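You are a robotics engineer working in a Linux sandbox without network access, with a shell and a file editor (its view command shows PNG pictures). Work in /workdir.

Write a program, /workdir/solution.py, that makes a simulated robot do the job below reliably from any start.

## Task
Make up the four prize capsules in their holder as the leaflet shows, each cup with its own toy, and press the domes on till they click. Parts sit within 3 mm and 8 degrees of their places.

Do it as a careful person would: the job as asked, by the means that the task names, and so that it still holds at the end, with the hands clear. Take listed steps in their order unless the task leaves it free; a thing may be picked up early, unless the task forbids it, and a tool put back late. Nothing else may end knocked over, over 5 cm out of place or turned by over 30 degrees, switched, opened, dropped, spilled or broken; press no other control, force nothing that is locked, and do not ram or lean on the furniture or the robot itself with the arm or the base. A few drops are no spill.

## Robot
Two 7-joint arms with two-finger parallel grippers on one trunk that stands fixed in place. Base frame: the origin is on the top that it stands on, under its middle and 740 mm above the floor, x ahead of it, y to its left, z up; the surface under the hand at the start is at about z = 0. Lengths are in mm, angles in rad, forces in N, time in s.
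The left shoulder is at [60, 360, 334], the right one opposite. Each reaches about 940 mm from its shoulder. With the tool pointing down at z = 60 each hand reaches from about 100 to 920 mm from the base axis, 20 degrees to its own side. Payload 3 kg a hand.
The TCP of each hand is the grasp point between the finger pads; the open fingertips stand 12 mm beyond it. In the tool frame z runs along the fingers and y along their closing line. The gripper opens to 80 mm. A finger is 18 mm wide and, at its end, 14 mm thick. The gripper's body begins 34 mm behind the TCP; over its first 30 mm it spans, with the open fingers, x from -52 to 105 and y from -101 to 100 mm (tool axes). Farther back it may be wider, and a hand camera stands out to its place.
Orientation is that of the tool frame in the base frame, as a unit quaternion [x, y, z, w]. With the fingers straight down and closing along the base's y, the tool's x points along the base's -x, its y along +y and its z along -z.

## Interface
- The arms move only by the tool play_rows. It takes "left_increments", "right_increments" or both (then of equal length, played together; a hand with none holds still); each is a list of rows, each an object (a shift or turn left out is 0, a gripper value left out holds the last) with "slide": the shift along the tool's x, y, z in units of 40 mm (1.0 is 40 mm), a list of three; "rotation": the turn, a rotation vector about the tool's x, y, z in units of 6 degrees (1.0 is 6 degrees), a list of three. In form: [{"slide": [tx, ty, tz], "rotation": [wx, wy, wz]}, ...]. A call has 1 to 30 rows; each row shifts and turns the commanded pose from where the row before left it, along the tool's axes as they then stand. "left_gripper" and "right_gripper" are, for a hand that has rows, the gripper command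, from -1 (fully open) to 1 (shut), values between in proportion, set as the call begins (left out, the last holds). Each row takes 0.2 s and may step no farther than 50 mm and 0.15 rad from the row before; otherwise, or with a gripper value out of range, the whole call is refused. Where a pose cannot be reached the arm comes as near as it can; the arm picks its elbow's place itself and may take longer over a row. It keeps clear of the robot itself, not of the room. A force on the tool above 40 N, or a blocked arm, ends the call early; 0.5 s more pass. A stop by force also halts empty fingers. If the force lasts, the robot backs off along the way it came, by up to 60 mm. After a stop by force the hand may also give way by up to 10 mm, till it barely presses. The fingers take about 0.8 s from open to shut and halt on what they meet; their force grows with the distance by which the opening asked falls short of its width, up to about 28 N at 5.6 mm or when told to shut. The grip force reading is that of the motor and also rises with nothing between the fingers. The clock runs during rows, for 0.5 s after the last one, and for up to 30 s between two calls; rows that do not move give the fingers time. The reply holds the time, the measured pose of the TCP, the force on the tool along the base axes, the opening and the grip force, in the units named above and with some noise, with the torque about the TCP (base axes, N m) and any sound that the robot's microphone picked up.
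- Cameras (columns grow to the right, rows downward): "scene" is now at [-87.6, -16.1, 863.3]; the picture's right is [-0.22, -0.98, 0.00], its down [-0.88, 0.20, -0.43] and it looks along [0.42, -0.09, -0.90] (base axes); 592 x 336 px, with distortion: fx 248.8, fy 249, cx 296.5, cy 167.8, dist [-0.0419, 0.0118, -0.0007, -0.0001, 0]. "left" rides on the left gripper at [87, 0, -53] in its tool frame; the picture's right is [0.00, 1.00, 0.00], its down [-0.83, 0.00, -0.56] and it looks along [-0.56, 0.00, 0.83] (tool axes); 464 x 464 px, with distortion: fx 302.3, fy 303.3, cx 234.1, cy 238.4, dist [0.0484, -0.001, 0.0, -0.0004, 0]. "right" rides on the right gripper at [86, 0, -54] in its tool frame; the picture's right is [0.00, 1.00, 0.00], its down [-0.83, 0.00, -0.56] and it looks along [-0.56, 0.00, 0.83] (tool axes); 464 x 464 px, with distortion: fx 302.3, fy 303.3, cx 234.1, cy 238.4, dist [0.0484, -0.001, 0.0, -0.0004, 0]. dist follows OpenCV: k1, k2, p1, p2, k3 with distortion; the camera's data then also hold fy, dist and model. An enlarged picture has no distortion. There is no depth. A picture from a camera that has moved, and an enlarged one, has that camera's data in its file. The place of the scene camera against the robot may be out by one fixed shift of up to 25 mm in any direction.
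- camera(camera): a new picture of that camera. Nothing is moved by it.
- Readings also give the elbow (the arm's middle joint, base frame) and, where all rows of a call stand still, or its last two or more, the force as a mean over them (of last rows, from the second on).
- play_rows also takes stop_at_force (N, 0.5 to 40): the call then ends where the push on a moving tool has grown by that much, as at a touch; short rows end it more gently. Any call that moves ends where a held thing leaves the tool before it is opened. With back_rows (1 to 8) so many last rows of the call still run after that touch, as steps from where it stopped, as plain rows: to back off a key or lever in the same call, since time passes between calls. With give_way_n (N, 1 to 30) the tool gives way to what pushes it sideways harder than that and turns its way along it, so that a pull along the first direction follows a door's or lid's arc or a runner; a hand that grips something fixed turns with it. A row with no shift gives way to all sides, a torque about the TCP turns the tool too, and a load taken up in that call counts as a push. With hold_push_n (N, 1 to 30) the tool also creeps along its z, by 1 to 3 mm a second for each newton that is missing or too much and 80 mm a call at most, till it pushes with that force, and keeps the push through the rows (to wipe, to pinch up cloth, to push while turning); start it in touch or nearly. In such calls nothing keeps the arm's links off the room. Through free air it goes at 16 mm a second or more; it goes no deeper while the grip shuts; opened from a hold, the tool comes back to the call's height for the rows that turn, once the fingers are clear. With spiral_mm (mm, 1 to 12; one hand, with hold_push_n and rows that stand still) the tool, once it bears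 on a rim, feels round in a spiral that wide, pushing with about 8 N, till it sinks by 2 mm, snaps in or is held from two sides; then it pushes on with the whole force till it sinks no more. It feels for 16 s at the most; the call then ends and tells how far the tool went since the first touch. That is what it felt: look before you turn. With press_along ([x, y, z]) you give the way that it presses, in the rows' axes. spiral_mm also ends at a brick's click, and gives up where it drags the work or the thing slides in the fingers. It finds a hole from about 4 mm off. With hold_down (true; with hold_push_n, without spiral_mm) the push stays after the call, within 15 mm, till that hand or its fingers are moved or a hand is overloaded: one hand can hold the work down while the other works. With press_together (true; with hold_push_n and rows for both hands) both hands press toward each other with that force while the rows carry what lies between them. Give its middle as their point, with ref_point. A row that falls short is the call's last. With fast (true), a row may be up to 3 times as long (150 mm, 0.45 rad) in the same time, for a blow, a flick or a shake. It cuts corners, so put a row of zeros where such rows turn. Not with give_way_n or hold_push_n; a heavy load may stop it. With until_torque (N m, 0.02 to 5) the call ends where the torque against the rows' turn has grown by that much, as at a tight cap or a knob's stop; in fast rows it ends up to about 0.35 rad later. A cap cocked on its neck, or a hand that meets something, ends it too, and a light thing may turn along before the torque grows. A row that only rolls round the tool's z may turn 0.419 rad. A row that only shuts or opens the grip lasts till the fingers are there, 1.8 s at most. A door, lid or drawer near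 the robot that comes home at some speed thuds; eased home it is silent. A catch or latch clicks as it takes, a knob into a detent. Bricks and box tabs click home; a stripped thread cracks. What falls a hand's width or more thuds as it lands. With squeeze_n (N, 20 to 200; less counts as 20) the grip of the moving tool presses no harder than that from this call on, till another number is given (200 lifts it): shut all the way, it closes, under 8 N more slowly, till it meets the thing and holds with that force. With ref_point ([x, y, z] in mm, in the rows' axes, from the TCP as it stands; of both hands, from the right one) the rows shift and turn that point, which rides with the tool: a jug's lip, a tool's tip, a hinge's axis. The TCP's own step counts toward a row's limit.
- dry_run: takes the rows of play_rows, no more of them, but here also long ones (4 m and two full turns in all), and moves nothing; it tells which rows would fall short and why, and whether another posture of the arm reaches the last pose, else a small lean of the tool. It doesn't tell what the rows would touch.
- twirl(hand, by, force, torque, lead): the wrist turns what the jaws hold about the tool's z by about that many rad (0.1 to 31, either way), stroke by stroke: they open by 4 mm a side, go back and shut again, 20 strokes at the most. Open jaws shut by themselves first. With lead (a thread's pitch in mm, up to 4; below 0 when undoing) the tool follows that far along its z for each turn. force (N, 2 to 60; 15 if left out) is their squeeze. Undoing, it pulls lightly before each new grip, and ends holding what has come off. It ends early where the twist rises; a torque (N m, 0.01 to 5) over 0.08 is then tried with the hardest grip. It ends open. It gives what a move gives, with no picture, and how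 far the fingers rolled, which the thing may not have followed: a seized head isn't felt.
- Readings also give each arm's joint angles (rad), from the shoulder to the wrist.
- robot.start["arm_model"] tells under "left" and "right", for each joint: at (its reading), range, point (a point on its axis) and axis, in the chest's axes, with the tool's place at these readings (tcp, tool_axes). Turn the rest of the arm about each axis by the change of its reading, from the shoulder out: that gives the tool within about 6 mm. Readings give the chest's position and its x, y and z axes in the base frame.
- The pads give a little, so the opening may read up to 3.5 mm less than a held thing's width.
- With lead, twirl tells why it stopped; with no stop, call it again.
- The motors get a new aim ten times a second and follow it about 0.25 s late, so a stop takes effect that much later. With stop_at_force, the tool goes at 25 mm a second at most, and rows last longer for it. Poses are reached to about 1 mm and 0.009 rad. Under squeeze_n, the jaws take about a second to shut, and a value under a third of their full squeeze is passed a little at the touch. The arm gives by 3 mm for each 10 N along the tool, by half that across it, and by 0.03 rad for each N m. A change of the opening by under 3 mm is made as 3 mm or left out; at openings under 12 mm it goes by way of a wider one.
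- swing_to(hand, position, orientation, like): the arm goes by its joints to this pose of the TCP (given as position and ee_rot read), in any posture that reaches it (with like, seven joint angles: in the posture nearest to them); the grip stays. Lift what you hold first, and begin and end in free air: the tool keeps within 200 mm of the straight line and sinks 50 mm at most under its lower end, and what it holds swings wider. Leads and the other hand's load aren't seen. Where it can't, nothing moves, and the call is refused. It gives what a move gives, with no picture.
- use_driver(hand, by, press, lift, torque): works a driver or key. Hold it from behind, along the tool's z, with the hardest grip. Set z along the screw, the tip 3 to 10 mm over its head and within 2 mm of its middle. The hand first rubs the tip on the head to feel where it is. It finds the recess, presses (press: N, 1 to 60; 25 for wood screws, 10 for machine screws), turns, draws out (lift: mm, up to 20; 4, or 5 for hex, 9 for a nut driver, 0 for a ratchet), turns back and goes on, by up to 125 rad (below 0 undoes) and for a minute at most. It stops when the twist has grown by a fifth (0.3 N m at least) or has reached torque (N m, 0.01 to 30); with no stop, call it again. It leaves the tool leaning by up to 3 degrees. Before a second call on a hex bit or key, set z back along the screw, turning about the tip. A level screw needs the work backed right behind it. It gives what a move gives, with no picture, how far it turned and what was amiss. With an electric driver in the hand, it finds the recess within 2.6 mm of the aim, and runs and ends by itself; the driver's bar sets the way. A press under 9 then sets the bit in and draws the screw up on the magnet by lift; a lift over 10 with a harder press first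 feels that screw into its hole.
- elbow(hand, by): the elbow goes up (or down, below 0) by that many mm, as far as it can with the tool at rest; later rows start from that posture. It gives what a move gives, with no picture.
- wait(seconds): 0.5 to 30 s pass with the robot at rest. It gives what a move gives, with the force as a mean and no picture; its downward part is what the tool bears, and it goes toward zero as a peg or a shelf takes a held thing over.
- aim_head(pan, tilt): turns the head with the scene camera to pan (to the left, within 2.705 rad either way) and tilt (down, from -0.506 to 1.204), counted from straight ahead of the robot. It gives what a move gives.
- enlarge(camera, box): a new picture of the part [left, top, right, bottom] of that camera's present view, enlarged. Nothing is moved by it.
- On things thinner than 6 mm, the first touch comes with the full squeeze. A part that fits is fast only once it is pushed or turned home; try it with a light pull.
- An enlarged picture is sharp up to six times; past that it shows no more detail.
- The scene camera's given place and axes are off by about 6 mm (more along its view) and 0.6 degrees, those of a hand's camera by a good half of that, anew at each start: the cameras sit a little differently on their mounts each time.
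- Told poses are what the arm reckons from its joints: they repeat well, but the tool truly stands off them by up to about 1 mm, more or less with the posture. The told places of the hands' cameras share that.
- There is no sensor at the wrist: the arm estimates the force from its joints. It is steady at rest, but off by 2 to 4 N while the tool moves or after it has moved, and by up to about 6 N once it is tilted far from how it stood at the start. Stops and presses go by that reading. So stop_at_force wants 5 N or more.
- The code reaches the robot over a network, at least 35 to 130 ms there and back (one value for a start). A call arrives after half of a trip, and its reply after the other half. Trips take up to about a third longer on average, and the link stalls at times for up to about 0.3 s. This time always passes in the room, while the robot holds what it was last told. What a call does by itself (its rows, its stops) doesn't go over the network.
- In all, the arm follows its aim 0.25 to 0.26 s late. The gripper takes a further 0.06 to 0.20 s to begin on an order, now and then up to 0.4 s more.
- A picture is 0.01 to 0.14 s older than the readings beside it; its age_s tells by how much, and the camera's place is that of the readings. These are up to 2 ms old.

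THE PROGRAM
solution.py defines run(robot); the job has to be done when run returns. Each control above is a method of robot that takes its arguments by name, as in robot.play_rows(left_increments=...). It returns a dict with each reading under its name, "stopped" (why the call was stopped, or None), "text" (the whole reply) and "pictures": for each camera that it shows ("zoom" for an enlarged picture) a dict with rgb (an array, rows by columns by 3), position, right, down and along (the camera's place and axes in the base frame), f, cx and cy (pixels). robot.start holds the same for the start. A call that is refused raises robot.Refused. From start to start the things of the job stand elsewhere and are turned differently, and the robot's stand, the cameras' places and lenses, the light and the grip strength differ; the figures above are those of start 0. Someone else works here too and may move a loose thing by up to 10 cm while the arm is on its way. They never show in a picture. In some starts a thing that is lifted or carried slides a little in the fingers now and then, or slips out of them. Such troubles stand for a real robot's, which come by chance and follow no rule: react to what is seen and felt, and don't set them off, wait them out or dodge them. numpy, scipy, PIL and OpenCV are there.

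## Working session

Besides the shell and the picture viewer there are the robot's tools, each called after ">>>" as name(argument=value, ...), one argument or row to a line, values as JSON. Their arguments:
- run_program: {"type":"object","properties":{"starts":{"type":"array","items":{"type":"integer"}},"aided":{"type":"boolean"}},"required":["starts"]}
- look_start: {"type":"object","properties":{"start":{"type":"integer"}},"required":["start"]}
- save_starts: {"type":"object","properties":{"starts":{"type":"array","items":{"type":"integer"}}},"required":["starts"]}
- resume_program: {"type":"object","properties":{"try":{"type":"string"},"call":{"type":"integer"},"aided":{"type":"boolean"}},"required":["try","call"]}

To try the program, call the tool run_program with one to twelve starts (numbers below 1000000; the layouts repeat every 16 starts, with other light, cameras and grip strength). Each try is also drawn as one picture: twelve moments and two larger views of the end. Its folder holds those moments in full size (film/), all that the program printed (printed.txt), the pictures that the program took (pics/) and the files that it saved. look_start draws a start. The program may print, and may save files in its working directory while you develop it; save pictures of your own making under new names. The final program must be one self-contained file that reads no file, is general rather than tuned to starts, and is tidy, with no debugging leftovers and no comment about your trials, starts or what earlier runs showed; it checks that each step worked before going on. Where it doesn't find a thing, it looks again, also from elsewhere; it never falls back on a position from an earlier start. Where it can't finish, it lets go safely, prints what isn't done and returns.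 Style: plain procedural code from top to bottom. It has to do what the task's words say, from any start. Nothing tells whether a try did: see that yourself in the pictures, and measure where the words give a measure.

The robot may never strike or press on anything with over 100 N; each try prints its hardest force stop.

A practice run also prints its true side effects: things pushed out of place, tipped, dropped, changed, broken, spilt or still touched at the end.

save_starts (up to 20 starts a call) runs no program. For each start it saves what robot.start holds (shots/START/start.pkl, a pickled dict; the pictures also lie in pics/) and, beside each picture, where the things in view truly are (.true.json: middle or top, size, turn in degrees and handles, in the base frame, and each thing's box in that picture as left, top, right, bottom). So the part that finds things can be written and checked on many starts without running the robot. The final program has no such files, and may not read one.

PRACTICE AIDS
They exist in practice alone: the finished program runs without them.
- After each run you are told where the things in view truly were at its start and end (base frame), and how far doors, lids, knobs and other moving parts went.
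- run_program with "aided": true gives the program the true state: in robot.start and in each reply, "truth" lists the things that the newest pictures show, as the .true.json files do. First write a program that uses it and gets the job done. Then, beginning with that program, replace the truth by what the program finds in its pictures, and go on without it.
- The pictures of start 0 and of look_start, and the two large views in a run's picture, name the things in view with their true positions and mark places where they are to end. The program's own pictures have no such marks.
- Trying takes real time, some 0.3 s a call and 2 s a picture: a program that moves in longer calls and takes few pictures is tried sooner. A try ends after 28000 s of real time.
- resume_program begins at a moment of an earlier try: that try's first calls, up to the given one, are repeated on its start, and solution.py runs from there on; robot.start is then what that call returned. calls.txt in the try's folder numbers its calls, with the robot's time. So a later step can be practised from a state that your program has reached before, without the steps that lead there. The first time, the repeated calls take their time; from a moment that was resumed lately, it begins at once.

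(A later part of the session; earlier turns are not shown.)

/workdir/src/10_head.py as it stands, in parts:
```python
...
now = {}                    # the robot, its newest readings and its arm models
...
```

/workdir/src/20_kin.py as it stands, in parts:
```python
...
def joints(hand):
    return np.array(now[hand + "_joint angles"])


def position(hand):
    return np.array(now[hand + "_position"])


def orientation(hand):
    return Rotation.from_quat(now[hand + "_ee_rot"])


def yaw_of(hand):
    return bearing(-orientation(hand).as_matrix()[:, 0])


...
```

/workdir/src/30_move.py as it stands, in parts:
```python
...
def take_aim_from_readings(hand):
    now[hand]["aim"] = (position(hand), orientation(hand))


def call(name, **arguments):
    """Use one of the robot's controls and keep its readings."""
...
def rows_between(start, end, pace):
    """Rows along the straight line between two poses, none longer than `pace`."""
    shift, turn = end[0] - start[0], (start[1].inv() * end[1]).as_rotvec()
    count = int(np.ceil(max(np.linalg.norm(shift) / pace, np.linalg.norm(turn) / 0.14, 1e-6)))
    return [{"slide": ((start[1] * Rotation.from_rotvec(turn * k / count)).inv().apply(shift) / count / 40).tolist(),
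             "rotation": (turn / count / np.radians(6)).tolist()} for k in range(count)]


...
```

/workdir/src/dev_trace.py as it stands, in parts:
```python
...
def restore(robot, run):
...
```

```bash
cd /workdir && cat src/80_job.py src/60_survey.py
```

```text
# ---------------------------------------------------------------- the job

def sits_right(part, middle):
    """Whether a cup or toy may be left as it is. With each correction, a little more is allowed."""
    trace("sits", part["name"], part["foot"] - middle, np.degrees(askew(part)))
    return apart(part["foot"], middle) < OFF + 0.25 * min(part["corrections"], 4) and abs(askew(part)) < ASKEW


def try_to_put_in(part):
    """One go at a part. Tells whether it sits right now. Its place is cleared if it has to be found anew."""
    name = part["name"]
    toppled = name in TOYS and part["failed"] and stand_up(part)
    plan = None if toppled else come_over(part)
    if not plan:
        part["foot"] = None
        return False
    pick, drops = plan
    hand = pick["hand"]
    if name != "dome" and apart(part["foot"], seat_foot(part)) < 12:
        middle = place_for(hand, part)
        if sits_right(part, middle):
            return True
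        part["corrections"] += 1
        if name in TOYS:
            set_right(hand, part, middle)
            return False
    hold = take_up(part, pick)
    if not hold:
        look_over_table()
        return False
    if not carry(hand, part, drops):
        trace_part("LOST", part, (now["stopped"], now[hand + "_finger_gap"], position(hand)))
        part["failed"].append(pick["yaw"])
        fell_at_seat = not holds(hand, part) and apart(position(hand), seat_foot(part)) < 40
        put_aside(hand, part, hold)
        part.update(foot=seat_foot(part) if fell_at_seat else None, face=None)
        return False
    set_down(hand, part, hold)
    if name == "dome":
        return press_home(hand, part)
    return measure(hand, part, 6) and sits_right(part, place_for(hand, part))


def put_in(name, seat):
    """Fetch a part and put it in its place, over again till it sits right."""
    part = {"name": name, "size": SIZES[kind_of(name)], "seat": seat, "foot": None, "face": None,
            "failed": [], "shunned": [], "corrections": 0}
    for _ in range(14):
        if part["foot"] is None:
            spot = min(whereabouts(name, part["shunned"]), key=lambda place: apart(place, seat_foot(part)))
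            part.update(foot=at(spot, 0), face=None)
        trace("=====", name, seat, part["foot"])
        if try_to_put_in(part):
            return
    raise Stuck("it doesn't get into its place")


def make_up_capsules():
    """All cups, then all toys, then all domes. A part that is stuck is tried again after the others."""
    wanted, reasons = [[cup, toy, "dome"] for cup, toy in zip(world["cups"], world["toys"])], {}
    for count in (3, 3, 2, 2, 1, 1, 3, 2, 1):
        for seat, names in enumerate(wanted):
            if len(names) == count:
                try:
                    put_in(names[0], seat)
                    world["placed"].append(names.pop(0))
                except Stuck as reason:
                    trace("NOTE stuck", names[0], reason)
                    reasons[seat] = reason
    for seat, names in enumerate(wanted):
        if names:
            print(f"Not done: capsule {seat + 1} from the left lacks its {', '.join(names)}. The {names[0]}: {reasons[seat]}.")


def run(robot):
    now.update(robot.start, robot=robot, clicks=0)
    world.update(loose=[], placed=[], tops=[BANDS["seat"][1]] * 4)
    read_arm_models(robot.start)
    for hand in HANDS:
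        take_aim_from_readings(hand)
        note_mount(hand, robot.start["pictures"][hand])
        rise(hand, 390)
    try:
        clear_the_view()
        views = survey()
        settle_cameras(views)
        note_parts(find_parts(views, (310, 0), (320, 760)))
        search_by_hand(lambda: len(world["loose"]) >= 12)
        trace("loose", world["loose"])
        make_up_capsules()
    except Stuck as reason:
        print(f"Nothing is done: {reason}.")
    clear_the_view()


# ---------------------------------------------------------------- getting to know the table

def posts_around(spot):
    """The holder's plate, and all loose parts and seats but those at `spot`, as upright cylinders."""
    posts = [(*place, *SIZES[kind_of(name)][:2]) for name, place in world["loose"]]
    posts += [(*seat, 32 if top < 40 else 27, top) for seat, top in zip(seats_of(world["holder"]), world["tops"])]
    plate = [(*(world["holder"][:2] + along * heading(world["holder"][2] + np.pi / 2)), 38, FLOOR + 2)
             for along in range(-160, 161, 40)]
    return [post for post in posts if apart(post, spot) > 20] + plate


def pillars():
    """The arms' stands and the mast, as upright cylinders."""
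    return [(*shoulder(hand)[:2], 103, 400) for hand in HANDS] + [(0, 0, 40, 900)]


def skyline():
    """What a travelling hand has to pass over."""
    if "holder" not in world:
        return [(0, 0, 1e4, 280)]
    return [(0, 0, 1e4, 36)] + [(*seat, 36, top) for seat, top in zip(seats_of(world["holder"]), world["tops"])]


def clear_the_view():
    """Lift both hands and park them at their own sides."""
    for hand in sorted(HANDS, key=lambda hand: position(hand)[2]):
        park(hand, -0.38 * np.sign(shoulder(hand)[1]))


def head_views():
    """The whole table from the head, and its six parts enlarged."""
    return [look("scene")] + [look("scene", np.array([x, y, 0]), 560) for x in (450, 150) for y in (480, -480, 0)]


def note_parts(found):
    """Keep the loose parts that were seen clearly."""
    for score, name, place in found:
        if score > 0.55 and (name == "dome" or name not in world["placed"]):
            world["loose"] = [(known, spot) for known, spot in world["loose"]
                              if apart(spot, place) > 22 and (known != name or name == "dome")] + [(name, place)]


def forget(spot):
    world["loose"] = [(name, place) for name, place in world["loose"] if apart(place, spot) > 22]


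def survey():
    """Find the holder and read the leaflet. Gives the head camera's views."""
    for pan, tilt in ((0, 1.1), (0.3, 1.0), (-0.3, 1.0), (0, 1.2)):
        call("aim_head", pan=pan, tilt=tilt)
        now["head view"] = view_of(call("camera", camera="scene")["pictures"]["scene"], "scene")
        views = head_views()
        holder = find_holder(views, (340, 0), (180, 540))
        leaflet = holder is not None and find_leaflet(views, holder)
        plan = leaflet and read_leaflet(leaflet)
        if plan:
            world.update(holder=holder, leaflet=leaflet, cups=plan[0], toys=plan[1])
            return views
    raise Stuck("the holder and its leaflet can't be made out")


def calibrate(hand):
    """Correct the hand's camera by views of the empty holder from three sides. Gives the holder."""
    holder = world["holder"]
    ways = ways_to(hand, holder[:2], 100, 220, holder[2] + np.radians([0, -70, 70]), 80, [])
    families = [[way for way in ways if np.allclose(way["posture"][:6], first["posture"][:6])] for first in ways]
    for family in sorted(families, key=lambda family: sum(way["cost"] - 20 for way in family))[:6]:
        way = min(family, key=lambda way: abs(way["yaw"] - holder[2]))
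        found = find_holder([look(hand)], holder[:2], (90, 220)) if take_way(way) else None
        if found is None or not move(hand, at(found, 100)):
            continue
        views = []
        for way in sorted(family, key=lambda way: way["yaw"]):
            if swing(hand, rolled_to(hand, [joints(hand)], way["yaw"])[0], at(found, 100), pointing_down(way["yaw"])):
                views.append(look(hand))
        found, share = fit_camera(hand, views, found, np.array([4, 4, 7, 0.006, 0.006, 0.006, 10, 10, 0.05]))
        trace("calibrated", hand, len(views), found, share, world[hand + " fix"] * [1, 1, 1, 57, 57, 57])
        if len(views) > 1 and share > 0.6:
            return found
        del world[hand + " fix"]
    raise Stuck(f"the {hand} hand's camera can't make out the holder")


def settle_cameras(views):
    """Calibrate the hands' cameras, and bring the head camera's views in line with theirs."""
    for hand in sorted(HANDS, key=lambda hand: -apart(shoulder(hand), world["holder"])):
        holder = calibrate(hand)
        world["scene fix"] = np.zeros(6)
        shift = holder - find_holder(views, holder[:2], (90, 220))
        world["scene fix"][:3] = at(shift, 0) @ views[0]["told"][1]
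        fit_camera("scene", views[1:], holder, np.array([20, 20, 20, 1e-4, 1e-4, 1e-4, 0.01, 0.01, 0.02]))
        trace("scene fix", camera_pose(views[0])[0] - views[0]["told"][0])
        world.update(holder=holder, leaflet=find_leaflet(views, holder) or world["leaflet"])


def viewing_ways(spot, back, height):
    """Ways for a hand to look at `spot` from any side, standing so far back and so high."""
    return [way for hand in HANDS for yaw in TURNS[::2, None]
            for way in ways_to(hand, spot[:2] - back * heading(yaw[0]), height, height, yaw, 80, [])]


def search_by_hand(enough):
    """Look at one part of the table after another, behind the shoulders first, till `enough` is found."""
    for ahead, aside in ((100, 180), (150, -190), (370, 90), (-60, 250), (380, -230), (340, 330)):
        for hand in HANDS[::-1]:
            if enough():
                return
            spot = shoulder(hand)[:2] + [ahead, aside * np.sign(shoulder(hand)[1])]
            way = take_nearest(viewing_ways(spot, 110, 240))
            if way:
                note_parts(find_parts([look(way["hand"])], spot, (210, 210)))
                trace("searched", spot, len(world["loose"]))


def look_over_table():
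    """Bring the list of loose parts up to date with the head camera."""
    clear_the_view()
    note_parts(find_parts(head_views(), (310, 0), (320, 760)))


def whereabouts(name, shunned):
    """Where loose parts of that name lie, but for the `shunned` spots. If none is known, all cameras look for one."""
    def known():
        return [place for loose, place in world["loose"]
                if loose == name and all(apart(place, spot) > 22 for spot in shunned)]

    if not known():
        look_over_table()
        search_by_hand(known)
    if not known():
        raise Stuck("no arm can get to it" if shunned else "it can't be found")
    return known()
```

```bash
cd /workdir && cat src/40_see.py src/50_find.py src/55_measure.py src/dev_trace.py
```

```text
# ---------------------------------------------------------------- pictures

def view_of(picture, camera):
    """A picture with its camera's told place and axes (right, down, along as columns)."""
    left, _, right = np.linalg.svd(np.column_stack([picture["right"], picture["down"], picture["along"]]))
    return {"camera": camera, "rgb": picture["rgb"].astype(np.float32), "f": picture["f"],
            "centre": np.array([picture["cx"], picture["cy"]]), "size": np.array(picture["rgb"].shape[1::-1]),
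            "told": (np.array(picture["position"], float), left @ right)}


def note_mount(hand, picture):
    """Keep a hand camera's data, with its place and axes in the tool's frame."""
    view, tool = view_of(picture, hand), orientation(hand).as_matrix()
    now[hand]["mount"] = dict(view, told=((view["told"][0] - position(hand)) @ tool, tool.T @ view["told"][1]))


def standing(camera):
    """A camera's data as it stands now. A hand's camera is placed by the hand's own pose."""
    if camera == "scene":
        return now["head view"]
    view, tool = now[camera]["mount"], orientation(camera).as_matrix()
    return dict(view, told=(position(camera) + tool @ view["told"][0], tool @ view["told"][1]))


def look(camera, point=None, width=None):
    """A new picture without distortion: all that the camera sees, or so many mm of it round a point."""
    view = standing(camera)
    size = view["size"]
    middle = half = size / 2
    if point is not None:
        place, axes = camera_pose(view)
        half = half * np.clip(width * view["f"] / ((point - place) @ axes[:, 2]) / size[0], 1 / 6, 1)
        middle = np.clip(project(view, point), half, size - half)
    picture = call("enlarge", camera=camera, box=[round(edge) for edge in (*(middle - half), *(middle + half))])
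    return dict(view_of(picture["pictures"]["zoom"], camera), told=standing(camera)["told"])


def camera_pose(view):
    """The camera's place and axes, with the correction found for its mount."""
    (place, axes), fix = view["told"], world.get(view["camera"] + " fix", np.zeros(6))
    return place + axes @ fix[:3], axes @ Rotation.from_rotvec(fix[3:]).as_matrix()


def project(view, points):
    place, axes = camera_pose(view)
    local = (points - place) @ axes
    return view["centre"] + view["f"] * local[..., :2] / np.maximum(local[..., 2:], 1e-3)


def unproject(view, pixels, z):
    """Where the rays through these pixels meet the level z."""
    place, axes = camera_pose(view)
    flat = (np.asarray(pixels, float) - view["centre"]) / view["f"]
    rays = np.concatenate([flat, np.ones(flat.shape[:-1] + (1,))], -1) @ axes.T
    return place + rays * ((z - place[2]) / rays[..., 2])[..., None]


def sample(view, points, image=None):
    """The picture's values at these points (rows by columns by 3); NaN outside it."""
    pixels = project(view, points).astype(np.float32)
    return cv2.remap(view["rgb"] if image is None else image, pixels[..., 0], pixels[..., 1], cv2.INTER_LINEAR,
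                     borderValue=(np.nan,) * 3)


def level_grid(middle, half_size, step, z):
    """Points of a level patch, laid out as the robot sees them: x up the rows, y to the left."""
    xs, ys = (middle[k] - step * np.arange(-round(half_size[k] / step), round(half_size[k] / step) + 1) for k in (0, 1))
    return np.stack(np.broadcast_arrays(xs[:, None], ys, z), -1)


def against_table(patch, step):
    """A level patch with its light evened out, so that the bare table has its own colour all over."""
    logs = np.log(patch + 4)
    coarse = np.nan_to_num(logs[::4, ::4])
    seen, blue = coarse[..., 0] > 0, coarse[..., 2] - coarse[..., 0]
    usual = np.median(coarse[seen & (np.abs(blue - np.percentile(blue[seen], 88)) < 0.08)], 0)
    ground = usual
    for reach in (0.4, 0.25, 0.12):
        bare = (np.ptp(coarse - ground, axis=2) < 0.12) & (np.abs(coarse - ground).max(2) < reach)
        total = cv2.GaussianBlur(np.dstack([(coarse - usual) * bare[..., None], bare]).astype(np.float32), (0, 0), 12 / step)
        ground = usual + total[..., :3] / (total[..., 3:] + 0.01)
    return np.exp(logs - cv2.resize(ground, patch.shape[1::-1])) * TABLE


def hue_saturation_value(rgb):
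    hsv = cv2.cvtColor(np.nan_to_num(rgb).astype(np.float32), cv2.COLOR_RGB2HSV)
    return hsv[..., 0], hsv[..., 1], hsv[..., 2]


def likeness(name, rgb):
    """From 0 to 1: how well each pixel of a balanced picture has the colour of that cup or toy."""
    hue, saturation, value = hue_saturation_value(rgb)
    if name == "cat":
        return np.clip((0.22 - saturation) / 0.06, 0, 1) * np.clip((value - 150) / 30, 0, 1)
    middle, spread = HUES[name]
    least = 0.36 if name == "blue cup" else 0.22
    off = np.abs((hue - middle + 180) % 360 - 180) / spread
    return np.clip(2.5 - 2 * off, 0, 1) * np.clip((saturation - least) / 0.1, 0, 1)


def ring_mean(image, inner, outer, step, sector=None):
    """The mean of a level patch over a ring, or a sixth of it, round each of its points."""
    size = int(outer / step) + 1
    x, y = np.mgrid[-size:size + 1, -size:size + 1] * step
    radius = np.hypot(x, y)
    kernel = np.clip((outer - radius) / step + 0.5, 0, 1) - (inner > 0) * np.clip((inner - radius) / step + 0.5, 0, 1)
    if sector is not None:
        kernel *= np.abs(wrap(np.arctan2(y, x) - sector * np.pi / 3)) < np.pi / 6
    return cv2.filter2D(image.astype(np.float32), -1, kernel / kernel.sum(), borderType=cv2.BORDER_CONSTANT)


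def peak(score):
    return np.unravel_index(np.argmax(score), score.shape)


def mosaic(views, grid, step):
    """The views' pictures of a level patch, joined and balanced."""
    joined = np.full(grid.shape, np.nan, np.float32)
    for view in views:
        patch = sample(view, grid)
        joined = np.where(np.isnan(patch), joined, patch)
    return against_table(joined, step)

# ---------------------------------------------------------------- finding things

def seats_of(holder):
    """The middles of the four seats, from the robot's left to its right."""
    return holder[:2] + np.outer([1.5, 0.5, -0.5, -1.5], PITCH * heading(holder[2] + np.pi / 2))


def find_holder(views, middle, half_size):
    """The holder's place and turn as these views show it, by its four pale rings; or None."""
    step = 1.5
    grid = level_grid(middle, half_size, step, BANDS["seat"][1])
    patch = mosaic(views, grid, step)
    _, saturation, value = hue_saturation_value(patch)
    grey = ring_mean((saturation < 0.14) & (value > 110), 0, 33, step)
    votes = ring_mean(value, 27.5, 32, step) - (ring_mean(value, 22, 26, step) + ring_mean(value, 33, 36, step)) / 2
    votes = np.clip(votes, 0, 40) * np.clip(2 * grey - 1, 0, 1)
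    best = (3.0, None)
    for turn in np.radians(np.arange(-20, 20.1, 0.5)):
        shifted = [cv2.warpAffine(votes, np.array([[1, 0, y / step], [0, 1, x / step]]), votes.shape[::-1])
                   for x, y in seats_of(np.array([0, 0, turn]))]
        score = (np.mean(shifted, 0) + np.min(shifted, 0)) / 2
        if score.max() > best[0]:
            best = (score.max(), np.append(grid[peak(score)][:2], turn))
    trace("holder", best)
    return best[1]


def find_leaflet(views, holder):
    """The middle of the leaflet's lower edge, and the ways across and up its sheet; or None."""
    step = 2.0
    grid = level_grid(holder[:2] + [215, 0], (135, 400), step, 0.0)
    _, saturation, value = hue_saturation_value(mosaic(views, grid, step))
    paper = ndimage.binary_opening((saturation < 0.2) & (value > 135), iterations=1)
    paper = ndimage.binary_opening(ndimage.binary_fill_holes(ndimage.binary_closing(paper, iterations=2)), iterations=9)
    labels, count = ndimage.label(paper)
    if not count:
        return None
    sheet = grid[labels == np.argmax(np.bincount(labels.ravel())[1:]) + 1][:, :2]
    turns = np.radians(np.arange(-30, 30.1, 0.25))
    depths = sheet @ heading(turns)
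    turn = turns[np.argmax((depths < np.percentile(depths, 0.3, axis=0) + 8).sum(0))]
    back, across = heading(turn), heading(turn - np.pi / 2)
    edge = np.percentile(sheet @ back, 0.3)
    width = (sheet @ across)[sheet @ back < edge + 25]
    trace("leaflet width", np.ptp(width))
    if abs(np.ptp(width) - SHEET[0]) > 60:
        return None
    foot = edge * back + (width.min() + width.max()) / 2 * across
    return at(foot, 0), at(across, 0), at(np.sin(SHEET_LEAN) * back, np.cos(SHEET_LEAN))


def read_leaflet(leaflet):
    """The cup and the toy for each seat, from the leaflet's view from above; or None."""
    foot, across, upward = leaflet
    middle, step, pitch = foot + 135 * across + 66 * upward, 0.5, 27.1
    rights, ups = np.meshgrid(np.arange(-72, 72, step), np.arange(35, -35, -step))
    patch = sample(look("scene", middle, 170), middle + rights[..., None] * across + ups[..., None] * upward)
    value = np.nan_to_num(patch).max(2)
    patch = 300 * (np.nan_to_num(patch) / np.median(patch[value > np.percentile(value, 60)], 0)) ** 1.7

    def at_the_seats(image):
        return np.array([np.roll(image, round((1.5 - seat) * pitch / step), 1) for seat in range(4)])

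    row, column = peak(at_the_seats(ring_mean(np.minimum(hue_saturation_value(patch)[1], 0.4), 0, 9, step)).sum(0))
    plan = []
    for names, inner, outer in ((CUPS, 5, 7.5), (TOYS, 0, 3)):
        scores = np.array([at_the_seats(ring_mean(likeness(name, patch), inner, outer, step))[:, row, column]
                           for name in names]).T
        seats, chosen = linear_sum_assignment(scores, maximize=True)
        trace("leaflet", scores[seats, chosen], np.sort(scores, None)[-5])
        if np.sort(scores[seats, chosen])[1] < 0.15:
            return None
        plan.append([names[index] for index in chosen])
    return plan


def open_table(grid, eye):
    """The points through which `eye` sees the table, and not the holder, the leaflet or the robot's feet."""
    def passing(level):
        return (grid + (eye - grid) * (level - grid[..., 2:]) / (eye[2] - grid[..., 2:]))[..., :2]

    holder, (foot, across, _) = world["holder"], world["leaflet"]
    clear = ((grid - foot) @ np.cross(UP, across) < -15) | (np.abs((grid - foot) @ across) > SHEET[0] / 2 + 45)
    for level in (0, FLOOR):
        clear &= (np.abs((passing(level) - holder[:2]) @ heading(holder[2] + np.array([0, np.pi / 2]))) > [39, 186]).any(2)
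        for spot, radius in ((shoulder("left"), 105), (shoulder("right"), 105), (np.zeros(2), 60)):
            clear &= np.linalg.norm(passing(level) - spot[:2], axis=2) > radius
    for seat, top in zip(seats_of(holder), world["tops"]):
        for level in np.linspace(20, top, 4):
            clear &= np.linalg.norm(passing(level) - seat, axis=2) > 36
    return clear


def dome_scores(patch, step):
    """How much less blue than its surroundings on all sides the table is within a dome's width."""
    change = np.nan_to_num(np.log(patch / TABLE), nan=9)
    plain = ndimage.binary_erosion((np.abs(change).max(2) < 0.4) & (np.ptp(change, axis=2) < 0.2), iterations=2)
    paler = np.clip(change[..., 0] - change[..., 2], -0.02, 0.12) * plain
    share = ring_mean(plain, 0, 20, step)
    inside = ring_mean(paler, 0, 20, step) / np.maximum(share, 0.75)
    shares = np.array([ring_mean(plain, 32, 42, step, sector) for sector in range(6)])
    around = np.array([ring_mean(paler, 32, 42, step, sector) for sector in range(6)]) / np.maximum(shares, 0.1)
    around = np.sort(np.where(shares > 0.4, around, 0), axis=0)[-2:].mean(0)
    return (inside - around) * ((shares > 0.6).sum(0) >= 3) * (share > 0.6)


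def find_parts(views, middle, half_size):
    """The loose parts that these views show: (score, name, place) for each."""
    step = 1.5
    grid = level_grid(middle, half_size, step, 15.0)
    patch = mosaic(views, grid, step)
    clear = open_table(grid, camera_pose(views[0])[0])
    hue, saturation, _ = hue_saturation_value(patch)
    table = (np.abs(hue - 204) < 16) & (saturation > 0.13) & (saturation < 0.36)
    found = []
    for name in CUPS + TOYS:
        radius = 26 if name in CUPS else 12
        like = likeness(name, patch)
        score = ring_mean(like, 0, radius, step) - ring_mean(like * (0.7 + 0.8 * clear), radius + 9, radius + 17, step)
        score *= clear * np.clip(ring_mean(table, radius + 9, radius + 20, step) / 0.2 - 1.5, 0, 1)
        found.append((score.max(), name, grid[peak(score)][:2]))
    score = 13 * dome_scores(patch, step) * clear
    for _ in range(6):
        spot = grid[peak(score)][:2]
        found.append((score.max(), "dome", spot))
        score[np.linalg.norm(grid[..., :2] - spot, axis=2) < 48] = 0
    return found

# ---------------------------------------------------------------- measuring things

def band_outline(view, kind, foot, lean=(0, 0), squash=0.0):
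    """The edges of a band in a picture: their pixels, and the directions in which it gets brighter.

    A grip narrows the band's radius across the camera's line of sight by `squash`.
    """
    radius, height, half_width, half_height, sides = BANDS[kind]
    axes = camera_pose(view)[1]
    tipped = (Rotation.from_rotvec([*lean, 0]) * Rotation.from_euler("z", bearing(axes[:, 0]) + np.pi / 2)).as_matrix()
    circle = heading(np.linspace(0, 2 * np.pi, 72, endpoint=False)).T
    outward = circle @ tipped[:, :2].T
    points = foot + (circle * [radius, radius - squash]) @ tipped[:, :2].T + height * tipped[:, 2]
    middle, wider, higher = project(view, points + np.array([0 * outward, outward, 0 * outward + tipped[:, 2]]))
    normal = (np.roll(middle, 1, 0) - np.roll(middle, -1, 0)) @ [[0, 1], [-1, 0]]
    normal *= (np.sign(((wider - middle) * normal).sum(1)) / np.linalg.norm(normal, axis=1))[:, None]
    half = (half_width * np.abs(((wider - middle) * normal).sum(1))
            + half_height * np.abs(((higher - middle) * normal).sum(1)))[:, None]
    return np.vstack([middle + side * half * normal for side in sides]), np.vstack([-side * normal for side in sides])


def brightness(view):
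    if "brightness" not in view:
        view["brightness"] = cv2.GaussianBlur(40 * np.log(view["rgb"] @ np.float32([0.45, 0.4, 0.15]) + 25), (0, 0), 0.9)
    return view["brightness"]


def edges_near(view, pixels, normals, window):
    """How far along each normal the nearest clear rise in brightness lies; NaN where there is none."""
    steps = np.arange(-window - 1, window + 1.01, 0.25)
    line = pixels[:, None] + steps[:, None] * normals[:, None]
    rise = 4 * np.gradient(ndimage.map_coordinates(brightness(view), [line[..., 1], line[..., 0]], order=1,
                                                   cval=np.nan), axis=1)
    rise = np.nan_to_num(rise) * np.isfinite(rise).all(1)[:, None]
    best = (np.sqrt(np.maximum(rise, 0)) * (1 - 0.4 * (steps / (window + 1)) ** 2)).argmax(1)
    top = rise[np.arange(len(rise)), best]
    weight = np.maximum(rise - 0.6 * top[:, None], 0) * (np.abs(steps - steps[best][:, None]) <= 1.5)
    return np.where((top > 0.5) & (np.abs(steps[best]) <= window), weight @ steps / (weight.sum(1) + 1e-9), np.nan)


def fit_outlines(outlines, start, leeway, windows):
    """Fit the numbers that `outlines` turns into (view, pixels, normals) to the pictures' edges.

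    Gives them, and the share of the outlines' points that lie on an edge.
    """
    numbers, leeway = np.array(start, float), np.array(leeway, float)
    for window in windows:
        drawn = outlines(numbers)
        pixels, normals = (np.vstack([outline[k] for outline in drawn]) for k in (1, 2))
        offsets = np.concatenate([edges_near(*outline, window) for outline in drawn])
        seen = np.isfinite(offsets)
        slopes = np.array([((np.vstack([outline[1] for outline in outlines(numbers + nudge / 20)]) - pixels) * normals).sum(1)
                           for nudge in np.diag(leeway)]).T[seen] * 20
        misses, drift = offsets[seen], (numbers - start) / leeway
        for _ in range(8):
            weighted = slopes.T / (1 + (misses / max(0.5, window / 4)) ** 2)
            step = np.linalg.solve(weighted @ slopes + np.eye(len(numbers)), weighted @ offsets[seen] - drift)
            misses = offsets[seen] - slopes @ step
        numbers = numbers + step * leeway
    inside = ((pixels > 3) & (pixels < drawn[0][0]["size"] - 4)).all(1)
    return numbers, (np.abs(misses) < 1).sum() / max(inside.sum(), len(inside) / 3)


def band_votes(view, kind, foot, reach):
    """Where, within `reach` of `foot` and at its height, the picture shows such a band best."""
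    radius, height, half_width, half_height, sides = BANDS[kind]
    step, size = 0.5, int((radius + 5) / 0.5)
    grid = level_grid(foot, [reach + size * step] * 2, step, foot[2] + height)
    slopes = np.nan_to_num(np.gradient(cv2.GaussianBlur(sample(view, grid, brightness(view)), (0, 0), 0.8)))
    slopes /= np.maximum(np.hypot(*slopes), 1.5)
    offsets = np.mgrid[-size:size + 1, -size:size + 1] * step
    distance = np.hypot(*offsets) + 1e-9
    weight = sum(-side * np.exp(-((distance - radius - side * (half_width + half_height / 2)) / 0.5) ** 2) for side in sides)
    votes = sum(cv2.matchTemplate(slope.astype(np.float32), (weight * offset / distance).astype(np.float32), cv2.TM_CCORR)
                for slope, offset in zip(slopes, offsets)) / np.abs(weight).sum()
    return votes.max(), at(grid[size:, size:][peak(votes)], foot[2])


def measure_band(view, kind, foot, reach, drops=(0,), free=(0, 0), squash=0.0):
    """A band's foot, its lean, and the share of it that shows there.

    It is sought within `reach` of `foot`, and so far below it as `drops` say. `free` gives the
    leeway of its height and of its lean, and `squash` by how much a grip has narrowed its radius.
    """
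    start = max((band_votes(view, kind, foot - drop * UP, reach) for drop in drops), key=lambda vote: vote[0])[1]
    numbers, share = fit_outlines(lambda trial: [(view, *band_outline(view, kind, trial[:3], trial[3:], squash))],
                                  [*start, 0, 0], np.array([3, 3, free[0], free[1], free[1]]) + 1e-5, (6, 4, 2.5, 2))
    return numbers[:3], numbers[3:], share


def dark_spots(view, middle):
    """The pixels of the small black spots near a point, and how faint each is against what lies round it."""
    scale = view["f"] / np.linalg.norm(middle - camera_pose(view)[0])
    value = cv2.GaussianBlur(view["rgb"].max(2), (0, 0), 0.15 * scale)
    size = 2 * int(2.4 * scale) + 1
    around = cv2.morphologyEx(value, cv2.MORPH_CLOSE, cv2.getStructuringElement(cv2.MORPH_ELLIPSE, (size, size)))
    depth = np.maximum(0.62 - value / (around + 1), 0) * (around > 60)
    labels, count = ndimage.label(depth > 0)
    indices = np.arange(1, count + 1)
    areas = ndimage.sum(depth > 0, labels, indices) / scale ** 2
    kept = indices[(areas > 0.7) & (areas < 11) & (ndimage.maximum(depth, labels, indices) > 0.1)] if count else []
    spots = np.array(ndimage.center_of_mass(np.minimum(depth, 0.1), labels, kept)).reshape(-1, 2)
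    circle = heading(np.arange(16) * np.pi / 8)[:, None]
    inner, outer = (ndimage.map_coordinates(value, spots.T[..., None] + radius * scale * circle, order=1, mode="nearest")
                    for radius in (0.5, 2.1))
    return spots[:, ::-1], np.maximum(0, inner.mean(1) / (np.sort(outer)[:, 3] + 1) - 0.4) / 0.45


def find_face(view, toy, foot, reach):
    """A toy's foot, within `reach` of `foot`, and the way it faces; None if its eyes don't show."""
    half, height, ahead = EYES[toy]
    pixels, faint = dark_spots(view, foot + height * UP)
    spots, best = unproject(view, pixels, foot[2] + height)[:, :2], (1.0, None)
    for pair in map(list, permutations(range(len(spots)), 2)):
        right_eye, left_eye = spots[pair]
        face = bearing(left_eye - right_eye) - np.pi / 2
        middle = (left_eye + right_eye) / 2 - ahead * heading(face)
        doubt = np.linalg.norm([(apart(left_eye, right_eye) / 2 / half - 1) / 0.15, apart(middle, foot) / reach,
                                faint[pair].max()])
        if doubt < best[0]:
            best = (doubt, (at(middle, foot[2]), wrap(face)))
    return best[1]


def toy_outline(view, spot):
    """The camera's place, and how far the toy at `spot` reaches in each direction on a level; NaN where it is hidden."""
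    step, eye = 0.75, camera_pose(view)[0]
    grid = level_grid(spot, (75, 75), step, 14.0)
    tint = np.ptp(np.log(mosaic([view], grid, step) / TABLE), axis=2)
    distance = np.linalg.norm(grid[..., :2] - spot[:2], axis=2)
    shown = open_table(grid, eye) & np.isfinite(tint) & (distance < 42)
    labels = ndimage.label(ndimage.binary_opening(shown & (tint > 0.22), iterations=2))[0]
    inner = labels[(distance < 12) & (labels > 0)]
    if not len(inner):
        return eye, TURNS * np.nan
    toy = labels == np.bincount(inner).argmax()
    reaches, cut_off = grid[toy][:, :2] @ heading(TURNS), ndimage.binary_dilation(~shown, iterations=3)[toy]
    return eye, np.where(cut_off[reaches.argmax(0)], np.nan, reaches.max(0))


def toy_body(toy, tilt, toward):
    """Points round a toy, from its middle, with its head tipped by `tilt` to the bearing `toward`."""
    heights = np.linspace(-0.5, 0.5, 6) * SIZES[toy].height
    points = [at(radius * way, height) for radius, height in zip(PROFILES[toy], heights) for way in heading(TURNS).T]
    return Rotation.from_euler("yz", [tilt, toward]).apply(points)


def fit_toy(toy, outlines, spot, tilt=0.0, toward=0.0):
    """Fit a toy that stands or lies on the table to its outlines. Gives the misfit, and x, y, tilt and bearing."""
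    def misses(trial):
        body = toy_body(toy, trial[2] * bool(tilt), trial[3])
        body += at(trial, -body[:, 2].min())
        casts = [eye + (body - eye) * (14 - eye[2]) / (body[:, 2:] - eye[2]) for eye, _ in outlines]
        gaps = np.array([(cast[:, :2] @ heading(TURNS)).max(0) - reach for cast, (_, reach) in zip(casts, outlines)])
        return np.append(gaps[np.isfinite(gaps)], (trial - start) * [0.05, 0.05, 12, 1])

    start = np.array([*spot[:2], tilt, toward])
    fit = least_squares(misses, start, x_scale=[1, 1, 0.1, 0.1], loss="soft_l1", max_nfev=20)
    return fit.cost / len(fit.fun), fit.x


def fit_camera(camera, views, holder, leeway):
    """Correct a camera's mount from its views of the empty seats. Gives the holder and the fit's share."""
    def rims(trial):
        world[camera + " fix"] = trial[:6]
        return np.array([project(view, at(seat, BANDS["seat"][1])) for view in views for seat in seats_of(trial[6:])])

    def outlines(trial):
        world[camera + " fix"] = trial[:6]
        return [(view, *band_outline(view, "seat", at(seat, 0))) for view in views for seat in seats_of(trial[6:])]

    start = np.append(world.get(camera + " fix", np.zeros(6)), holder)
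    votes = [(view, *band_votes(view, "seat", at(seat, 0), 12)) for view in views for seat in seats_of(holder)]
    pixels = np.array([project(view, foot + BANDS["seat"][1] * UP) for view, _, foot in votes])
    clear = np.array([vote for _, vote, _ in votes]) > 0.25
    trace("votes", np.round([vote for _, vote, _ in votes], 2))
    start = least_squares(lambda trial: np.append((rims(trial) - pixels)[clear], (trial - start) / leeway),
                          start, x_scale=leeway, loss="soft_l1").x
    numbers, share = fit_outlines(outlines, start, leeway, (4, 3, 2, 1.5))
    world[camera + " fix"] = numbers[:6]
    return numbers[6:], share


np.set_printoptions(precision=2, suppress=True, linewidth=200, legacy="1.25")
LOG = open("trace.txt", "w")


def trace(*a):
    print(f"[{now.get('t', 0):.0f}]", *[round(float(x), 2) if isinstance(x, (float, np.floating)) else x for x in a], file=LOG, flush=True)


def true_of(name, foot):
    words = name.split()
    things = [t for t in now.get("truth", []) if all(w in t["name"] for w in words)]
    return min(things, key=lambda t: apart(t["centre"], foot), default=None)


def trace_part(tag, part, extra):
    t = true_of(part["name"], part["foot"])
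    more = ""
    if t:
        more = f"| err {part['foot'] - at(t['centre'], t['foot_top_z'][0])} tilt {t['tilt']}"
        if part["face"] is not None:
            more += f" yaw err {np.degrees(wrap(part['face'] - np.radians(t['yaw'] - 90))):.1f}"
    trace(tag, part["name"], part["foot"], part["face"] and round(np.degrees(part["face"]), 1), extra, more)


def trace_seat(seat):
    spot = seats_of(world["holder"])[seat]
    trace("TRUE", [(t["name"].split()[-1], np.array(t["centre"]) - at(spot, 0), t["yaw"], t["tilt"]) for t in now.get("truth", []) if apart(t["centre"], spot) < 25])


import copy
import pickle
import sys
LOOKS = open("looks.pkl", "wb")
plain_look = look


def look(camera, point=None, width=None):
    view = plain_look(camera, point, width)
    frame = sys._getframe(1)
    pickle.dump({"camera": camera, "told": view["told"], "point": point, "width": width, "by": frame.f_code.co_name, "from": frame.f_back.f_code.co_name,
                 "part": strip(frame.f_locals.get("part")), "world": copy.deepcopy(world),
                 "now": {k: strip(v) for k, v in now.items() if k not in ("robot", "arm_model", "text", "pictures")}}, LOOKS)
    LOOKS.flush()
    return view


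def strip(v):
    return {k: strip(x) for k, x in v.items() if k != "rgb"} if isinstance(v, dict) else tuple(v) if isinstance(v, Size) else v


def restore(robot, run):
    import glob
    with open(glob.glob(f"/workdir/runs/{run}*/looks.pkl")[0], "rb") as h:
        while True:
            l = pickle.load(h)
            if l["now"]["t"] >= robot.start["t"] - 0.25: break
    world.update(l["world"]); now.update(l["now"])
    if "left" not in now:
        s = pickle.load(open("/workdir/shots/0/start.pkl", "rb")); now.update(s); read_arm_models(s)
        for hand in HANDS: note_mount(hand, s["pictures"][hand])
    now.update(robot.start, robot=robot)
    for hand in HANDS: now[hand].setdefault("aim", (position(hand), orientation(hand)))
    trace("restored", l["now"]["t"], robot.start["t"], l["by"], l["part"])
    return l["part"] and dict(l["part"], size=SIZES[kind_of(l["part"]["name"])])
```

```bash
cd /workdir && grep -n "BRING OUT" runs/044_start3/trace.txt | head -3; n=$(grep -n "BRING OUT dome" runs/044_start3/trace.txt | head -1 | cut -d: -f1); sed -n "$((n-6)),$((n+12))p" runs/044_start3/trace.txt | cut -c1-220; sed -n 362,378p runs/044_start3/calls.txt | cut -c1-200
```

```text
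224:[304] BRING OUT frog right 0.3 3 13.2 [ 91.73 213.88   0.  ]
348:[523] BRING OUT dome right 0.42 10 4.44 [ 127.04 -466.38    0.  ]
364:[568] BRING OUT dome right 0.42 4 3.11 [ 149.54 -454.38    0.  ]
[516] capsule True [-0.21  0.1  -0.83]
[516] TRUE [('cup', array([-0.04, -0.09, 25.  ]), 141.0, 0), ('chick', array([-0.04, -0.09, 32.  ]), -91.0, 0), ('dome', array([-0.04, -0.09, 50.  ]), 147.0, 0)]
[516] ===== dome 3 [ 127.04 -466.38    0.  ]
[516] route 2
[520] swing right [ 326. -190.  130.] [ 0.11 -0.21  0.83  3.01  1.36  0.03  0.86] [ 0.1  -0.22  0.84  3.01  1.35  0.04  0.86] None
[523] swing right [ 135. -473.   60.] [-1.17  0.42  0.43  2.73  2.7  -0.49  0.36] [-1.17  0.43  0.43  2.73  2.7  -0.49  0.37] None
[523] BRING OUT dome right 0.42 10 4.44 [ 127.04 -466.38    0.  ]
[523] sight dome 0.94 [ 1.9  -7.96]
[523] band dome [ 128.78 -474.32   -0.  ] None 0.92 | err [-1.22  0.68 -0.  ] tilt 0
[532] gripped 45.9 [-0.58  0.15 -0.36]
[546] route 2
[549] swing right [ 367. -565.  313.] [-0.46 -0.8  -0.21  3.01  1.38  0.42  0.17] [-0.46 -0.8  -0.2   3.01  1.38  0.41  0.17] None
[551] swing right [ 514. -589.  425.] [ 0.38 -0.25 -0.83  2.02  0.    1.29  0.  ] [ 0.38 -0.25 -0.83  2.02  0.    1.29  0.  ] None
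[551] route 1
[553] swing left [514. 590. 425.] [ 0.38 -0.25 -0.83  2.02  0.    1.29  0.  ] [ 0.38 -0.26 -0.83  2.02 -0.01  1.29  0.01] None
[553] route 1
[560] swing right [ 160. -650.  240.] [-1.24 -0.65 -0.    2.93  0.    0.86 -2.81] [-1.19 -0.65 -0.06  2.94 -0.05  0.86 -2.77] None
[560] searched [ 160.04 -539.88] 1
[560] ===== dome 3 [ 149.54 -454.38    0.  ]
362 525.4 s play_rows
363 526.5 s play_rows
364 529.0 s play_rows
365 532.0 s play_rows
366 533.6 s play_rows
367 535.0 s play_rows
368 535.9 s play_rows
369 536.7 s play_rows
370 537.5 s play_rows
371 538.3 s play_rows
372 539.1 s play_rows
373 539.9 s play_rows
374 542.0 s play_rows
375 544.2 s play_rows
376 545.6 s play_rows
377 548.6 s swing_to
378 551.3 s swing_to
```

```bash
cd /workdir && cat mk.sh && cat e23.py && cat > e24.py <<'E'


def run(robot):
    now["clicks"] = 0
    restore(robot, "044_start3")
    take_aim_from_readings("right")
    hand = "right"
    print(position(hand), joints(hand), now[hand]["range"].T, np.degrees(yaw_of(hand)))
    for tag, d in (("up", [0, 0, 70]), ("out", [60, -80, 0]), ("out2", [100, -30, 0]), ("out3", [0, -100, 0])):
        rows = rows_between(now[hand]["aim"], (position(hand) + d, orientation(hand)), 12)
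        print(tag, robot.dry_run(right_increments=rows)["text"][:500])
    rows = rows_between(now[hand]["aim"], (position(hand) + [0, 0, 70], orientation(hand)), 12)
    r = call("play_rows", right_increments=rows)
    print(r["text"][:400], position(hand), joints(hand))
    take_aim_from_readings("right")
    rows = rows_between(now[hand]["aim"], (position(hand) + [60, -80, 0], orientation(hand)), 25)
    r = call("play_rows", right_increments=rows)
    print(r["text"][:400], position(hand), joints(hand))
E
./mk.sh e24.py
```

```text
#!/bin/bash
cat src/[0-8]*.py src/dev_trace.py "$@" > solution.py; python3 -m py_compile solution.py


def run(robot):
    restore(robot, "041_start12")
    for hand in HANDS: take_aim_from_readings(hand)
    for hand in HANDS: rise(hand, 200) if position(hand)[2] < 200 else 0
    look_over_table()
    for name in TOYS:
        part = {"name": name, "size": SIZES[name], "seat": 1, "foot": None, "face": None, "failed": [0], "shunned": [], "corrections": 0}
        for k in range(4):
            part["foot"] = at(whereabouts(name, [])[0], 0)
            trace("=====", name, part["foot"])
            if not stand_up(part):
                break
```

>>> resume_program(
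  try="044_start3",
  call=366,
  aided=true,
)

```text
start 3: the program ran to its end; ended at 536 s after 6 calls; force stops 0; side effects: prize dome is still touched; picture: runs/045_start3/film.png
truly, at the start (base frame, mm): pink capsule cup middle [180.0, -80.0, 13.0], turned -157.0 degrees; toy doll middle [229.0, 125.0, 16.0], turned 54.0 degrees; blue capsule cup middle [310.0, 155.0, 13.0], turned -140.0 degrees; toy cat middle [235.0, -264.0, 18.0], turned -169.0 degrees; orange capsule cup middle [314.0, 339.0, 13.0], turned 96.0 degrees; toy chick middle [282.0, -512.0, 16.0], turned 133.0 degrees; purple capsule cup middle [444.0, -117.0, 13.0], turned 71.0 degrees; toy frog middle [93.0, 215.0, 15.0], turned -27.0 degrees; clear capsule dome middle [447.0, -353.0, 16.0], turned 132.0 degrees; clear capsule dome middle [273.0, -200.0, 16.0], turned -87.0 degrees; clear capsule dome middle [447.0, -255.0, 16.0], turned -158.0 degrees; capsule leaflet middle [632.0, -41.0, 133.0], turned -95.0 degrees
truly, at the end (base frame, mm): pink capsule cup middle [340.0, -10.0, 25.0], turned -128.0 degrees; toy doll middle [342.0, -10.0, 32.0], turned -91.0 degrees; blue capsule cup middle [340.0, -90.0, 25.0], turned -125.0 degrees; toy cat middle [341.0, -90.0, 34.0], turned -90.0 degrees; orange capsule cup middle [340.0, -170.0, 25.0], turned 141.0 degrees; toy chick middle [340.0, -170.0, 32.0], turned -91.0 degrees; purple capsule cup middle [341.0, -249.0, 25.0], turned 71.0 degrees; toy frog middle [340.0, -249.0, 31.0], turned -90.0 degrees; clear capsule dome middle [340.0, -170.0, 50.0], turned 147.0 degrees; clear capsule dome middle [340.0, -10.0, 50.0], turned -57.0 degrees; clear capsule dome middle [340.0, -90.0, 50.0], turned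 -171.0 degrees; clear capsule dome middle [130.0, -477.0, 92.0], turned 63.0 degrees
[ 136.5 -480.2   59.5] [-1.19  0.43  0.43  2.71  2.69 -0.51  0.36] [[-2.86 -1.73 -2.86  0.1  -2.86 -0.58 -3.65]
 [ 2.86  1.73  2.86  3.04  2.86  3.12  2.08]] 142.44225312224313
up right hand would fall short: row 4, 5, 6 (row 4: joint 5, 6 at its end (1 is at the shoulder); short by 13.0 mm and 0.0 rad; no clear posture reaches the last pose from here; it does with the tool turned by [-0.244, -0.035, 0.07] rad about the base axes)
out right hand would fall short: row 5, 6, 7, 8, 9 (row 5: joint 5, 6 at its end (1 is at the shoulder); short by 8.0 mm and 0.0 rad; another posture of the arm reaches the last pose)
out2 right hand would fall short: row 5, 6, 7, 8, 9 (row 5: joint 5, 6 at its end (1 is at the shoulder); short by 5.0 mm and 0.0 rad; another posture of the arm reaches the last pose)
out3 right hand would fall short: row 7, 9 (row 7: joint 5, 6 at its end (1 is at the shoulder); short by 9.0 mm and 0.0 rad; another posture of the arm reaches the last pose)
t: 535.5
left_position: [554.1, 620.8, 415.1]
left_ee_rot: [-0.22, 0.967, -0.122, 0.03]
left_wrist_force: [-0.7, 1.4, 0.1]
left_ft_torque: [0.0, 0.16, -0.19]
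left_finger_gap: 70.4
left_grasp_force: 0.0
left_joint angles: [1.058, -0.239, -1.513, 1.866, 0.014, 1.288, -0.01]
left_elbow: [97.1, 462.0, 641.8]
right_position: [135.9, -479.7, 93.5]
right_ee_rot: [0.926, -0.315, -0.197, -0.068]
right_wris [ 135.9 -479.7   93.5] [-1.15  0.29  0.36  2.73  2.86 -0.58  0.14]
t: 536.3
left_position: [554.1, 620.8, 415.1]
left_ee_rot: [-0.22, 0.967, -0.122, 0.03]
left_wrist_force: [-0.7, 1.4, 0.1]
left_ft_torque: [0.02, 0.15, -0.18]
left_finger_gap: 70.4
left_grasp_force: 0.1
left_joint angles: [1.056, -0.239, -1.513, 1.866, 0.014, 1.288, -0.01]
left_elbow: [97.1, 462.0, 641.8]
right_position: [137.6, -482.9, 92.5]
right_ee_rot: [0.927, -0.316, -0.193, -0.066]
right_wri [ 137.6 -482.9   92.5] [-1.15  0.29  0.36  2.72  2.85 -0.57  0.14]
```

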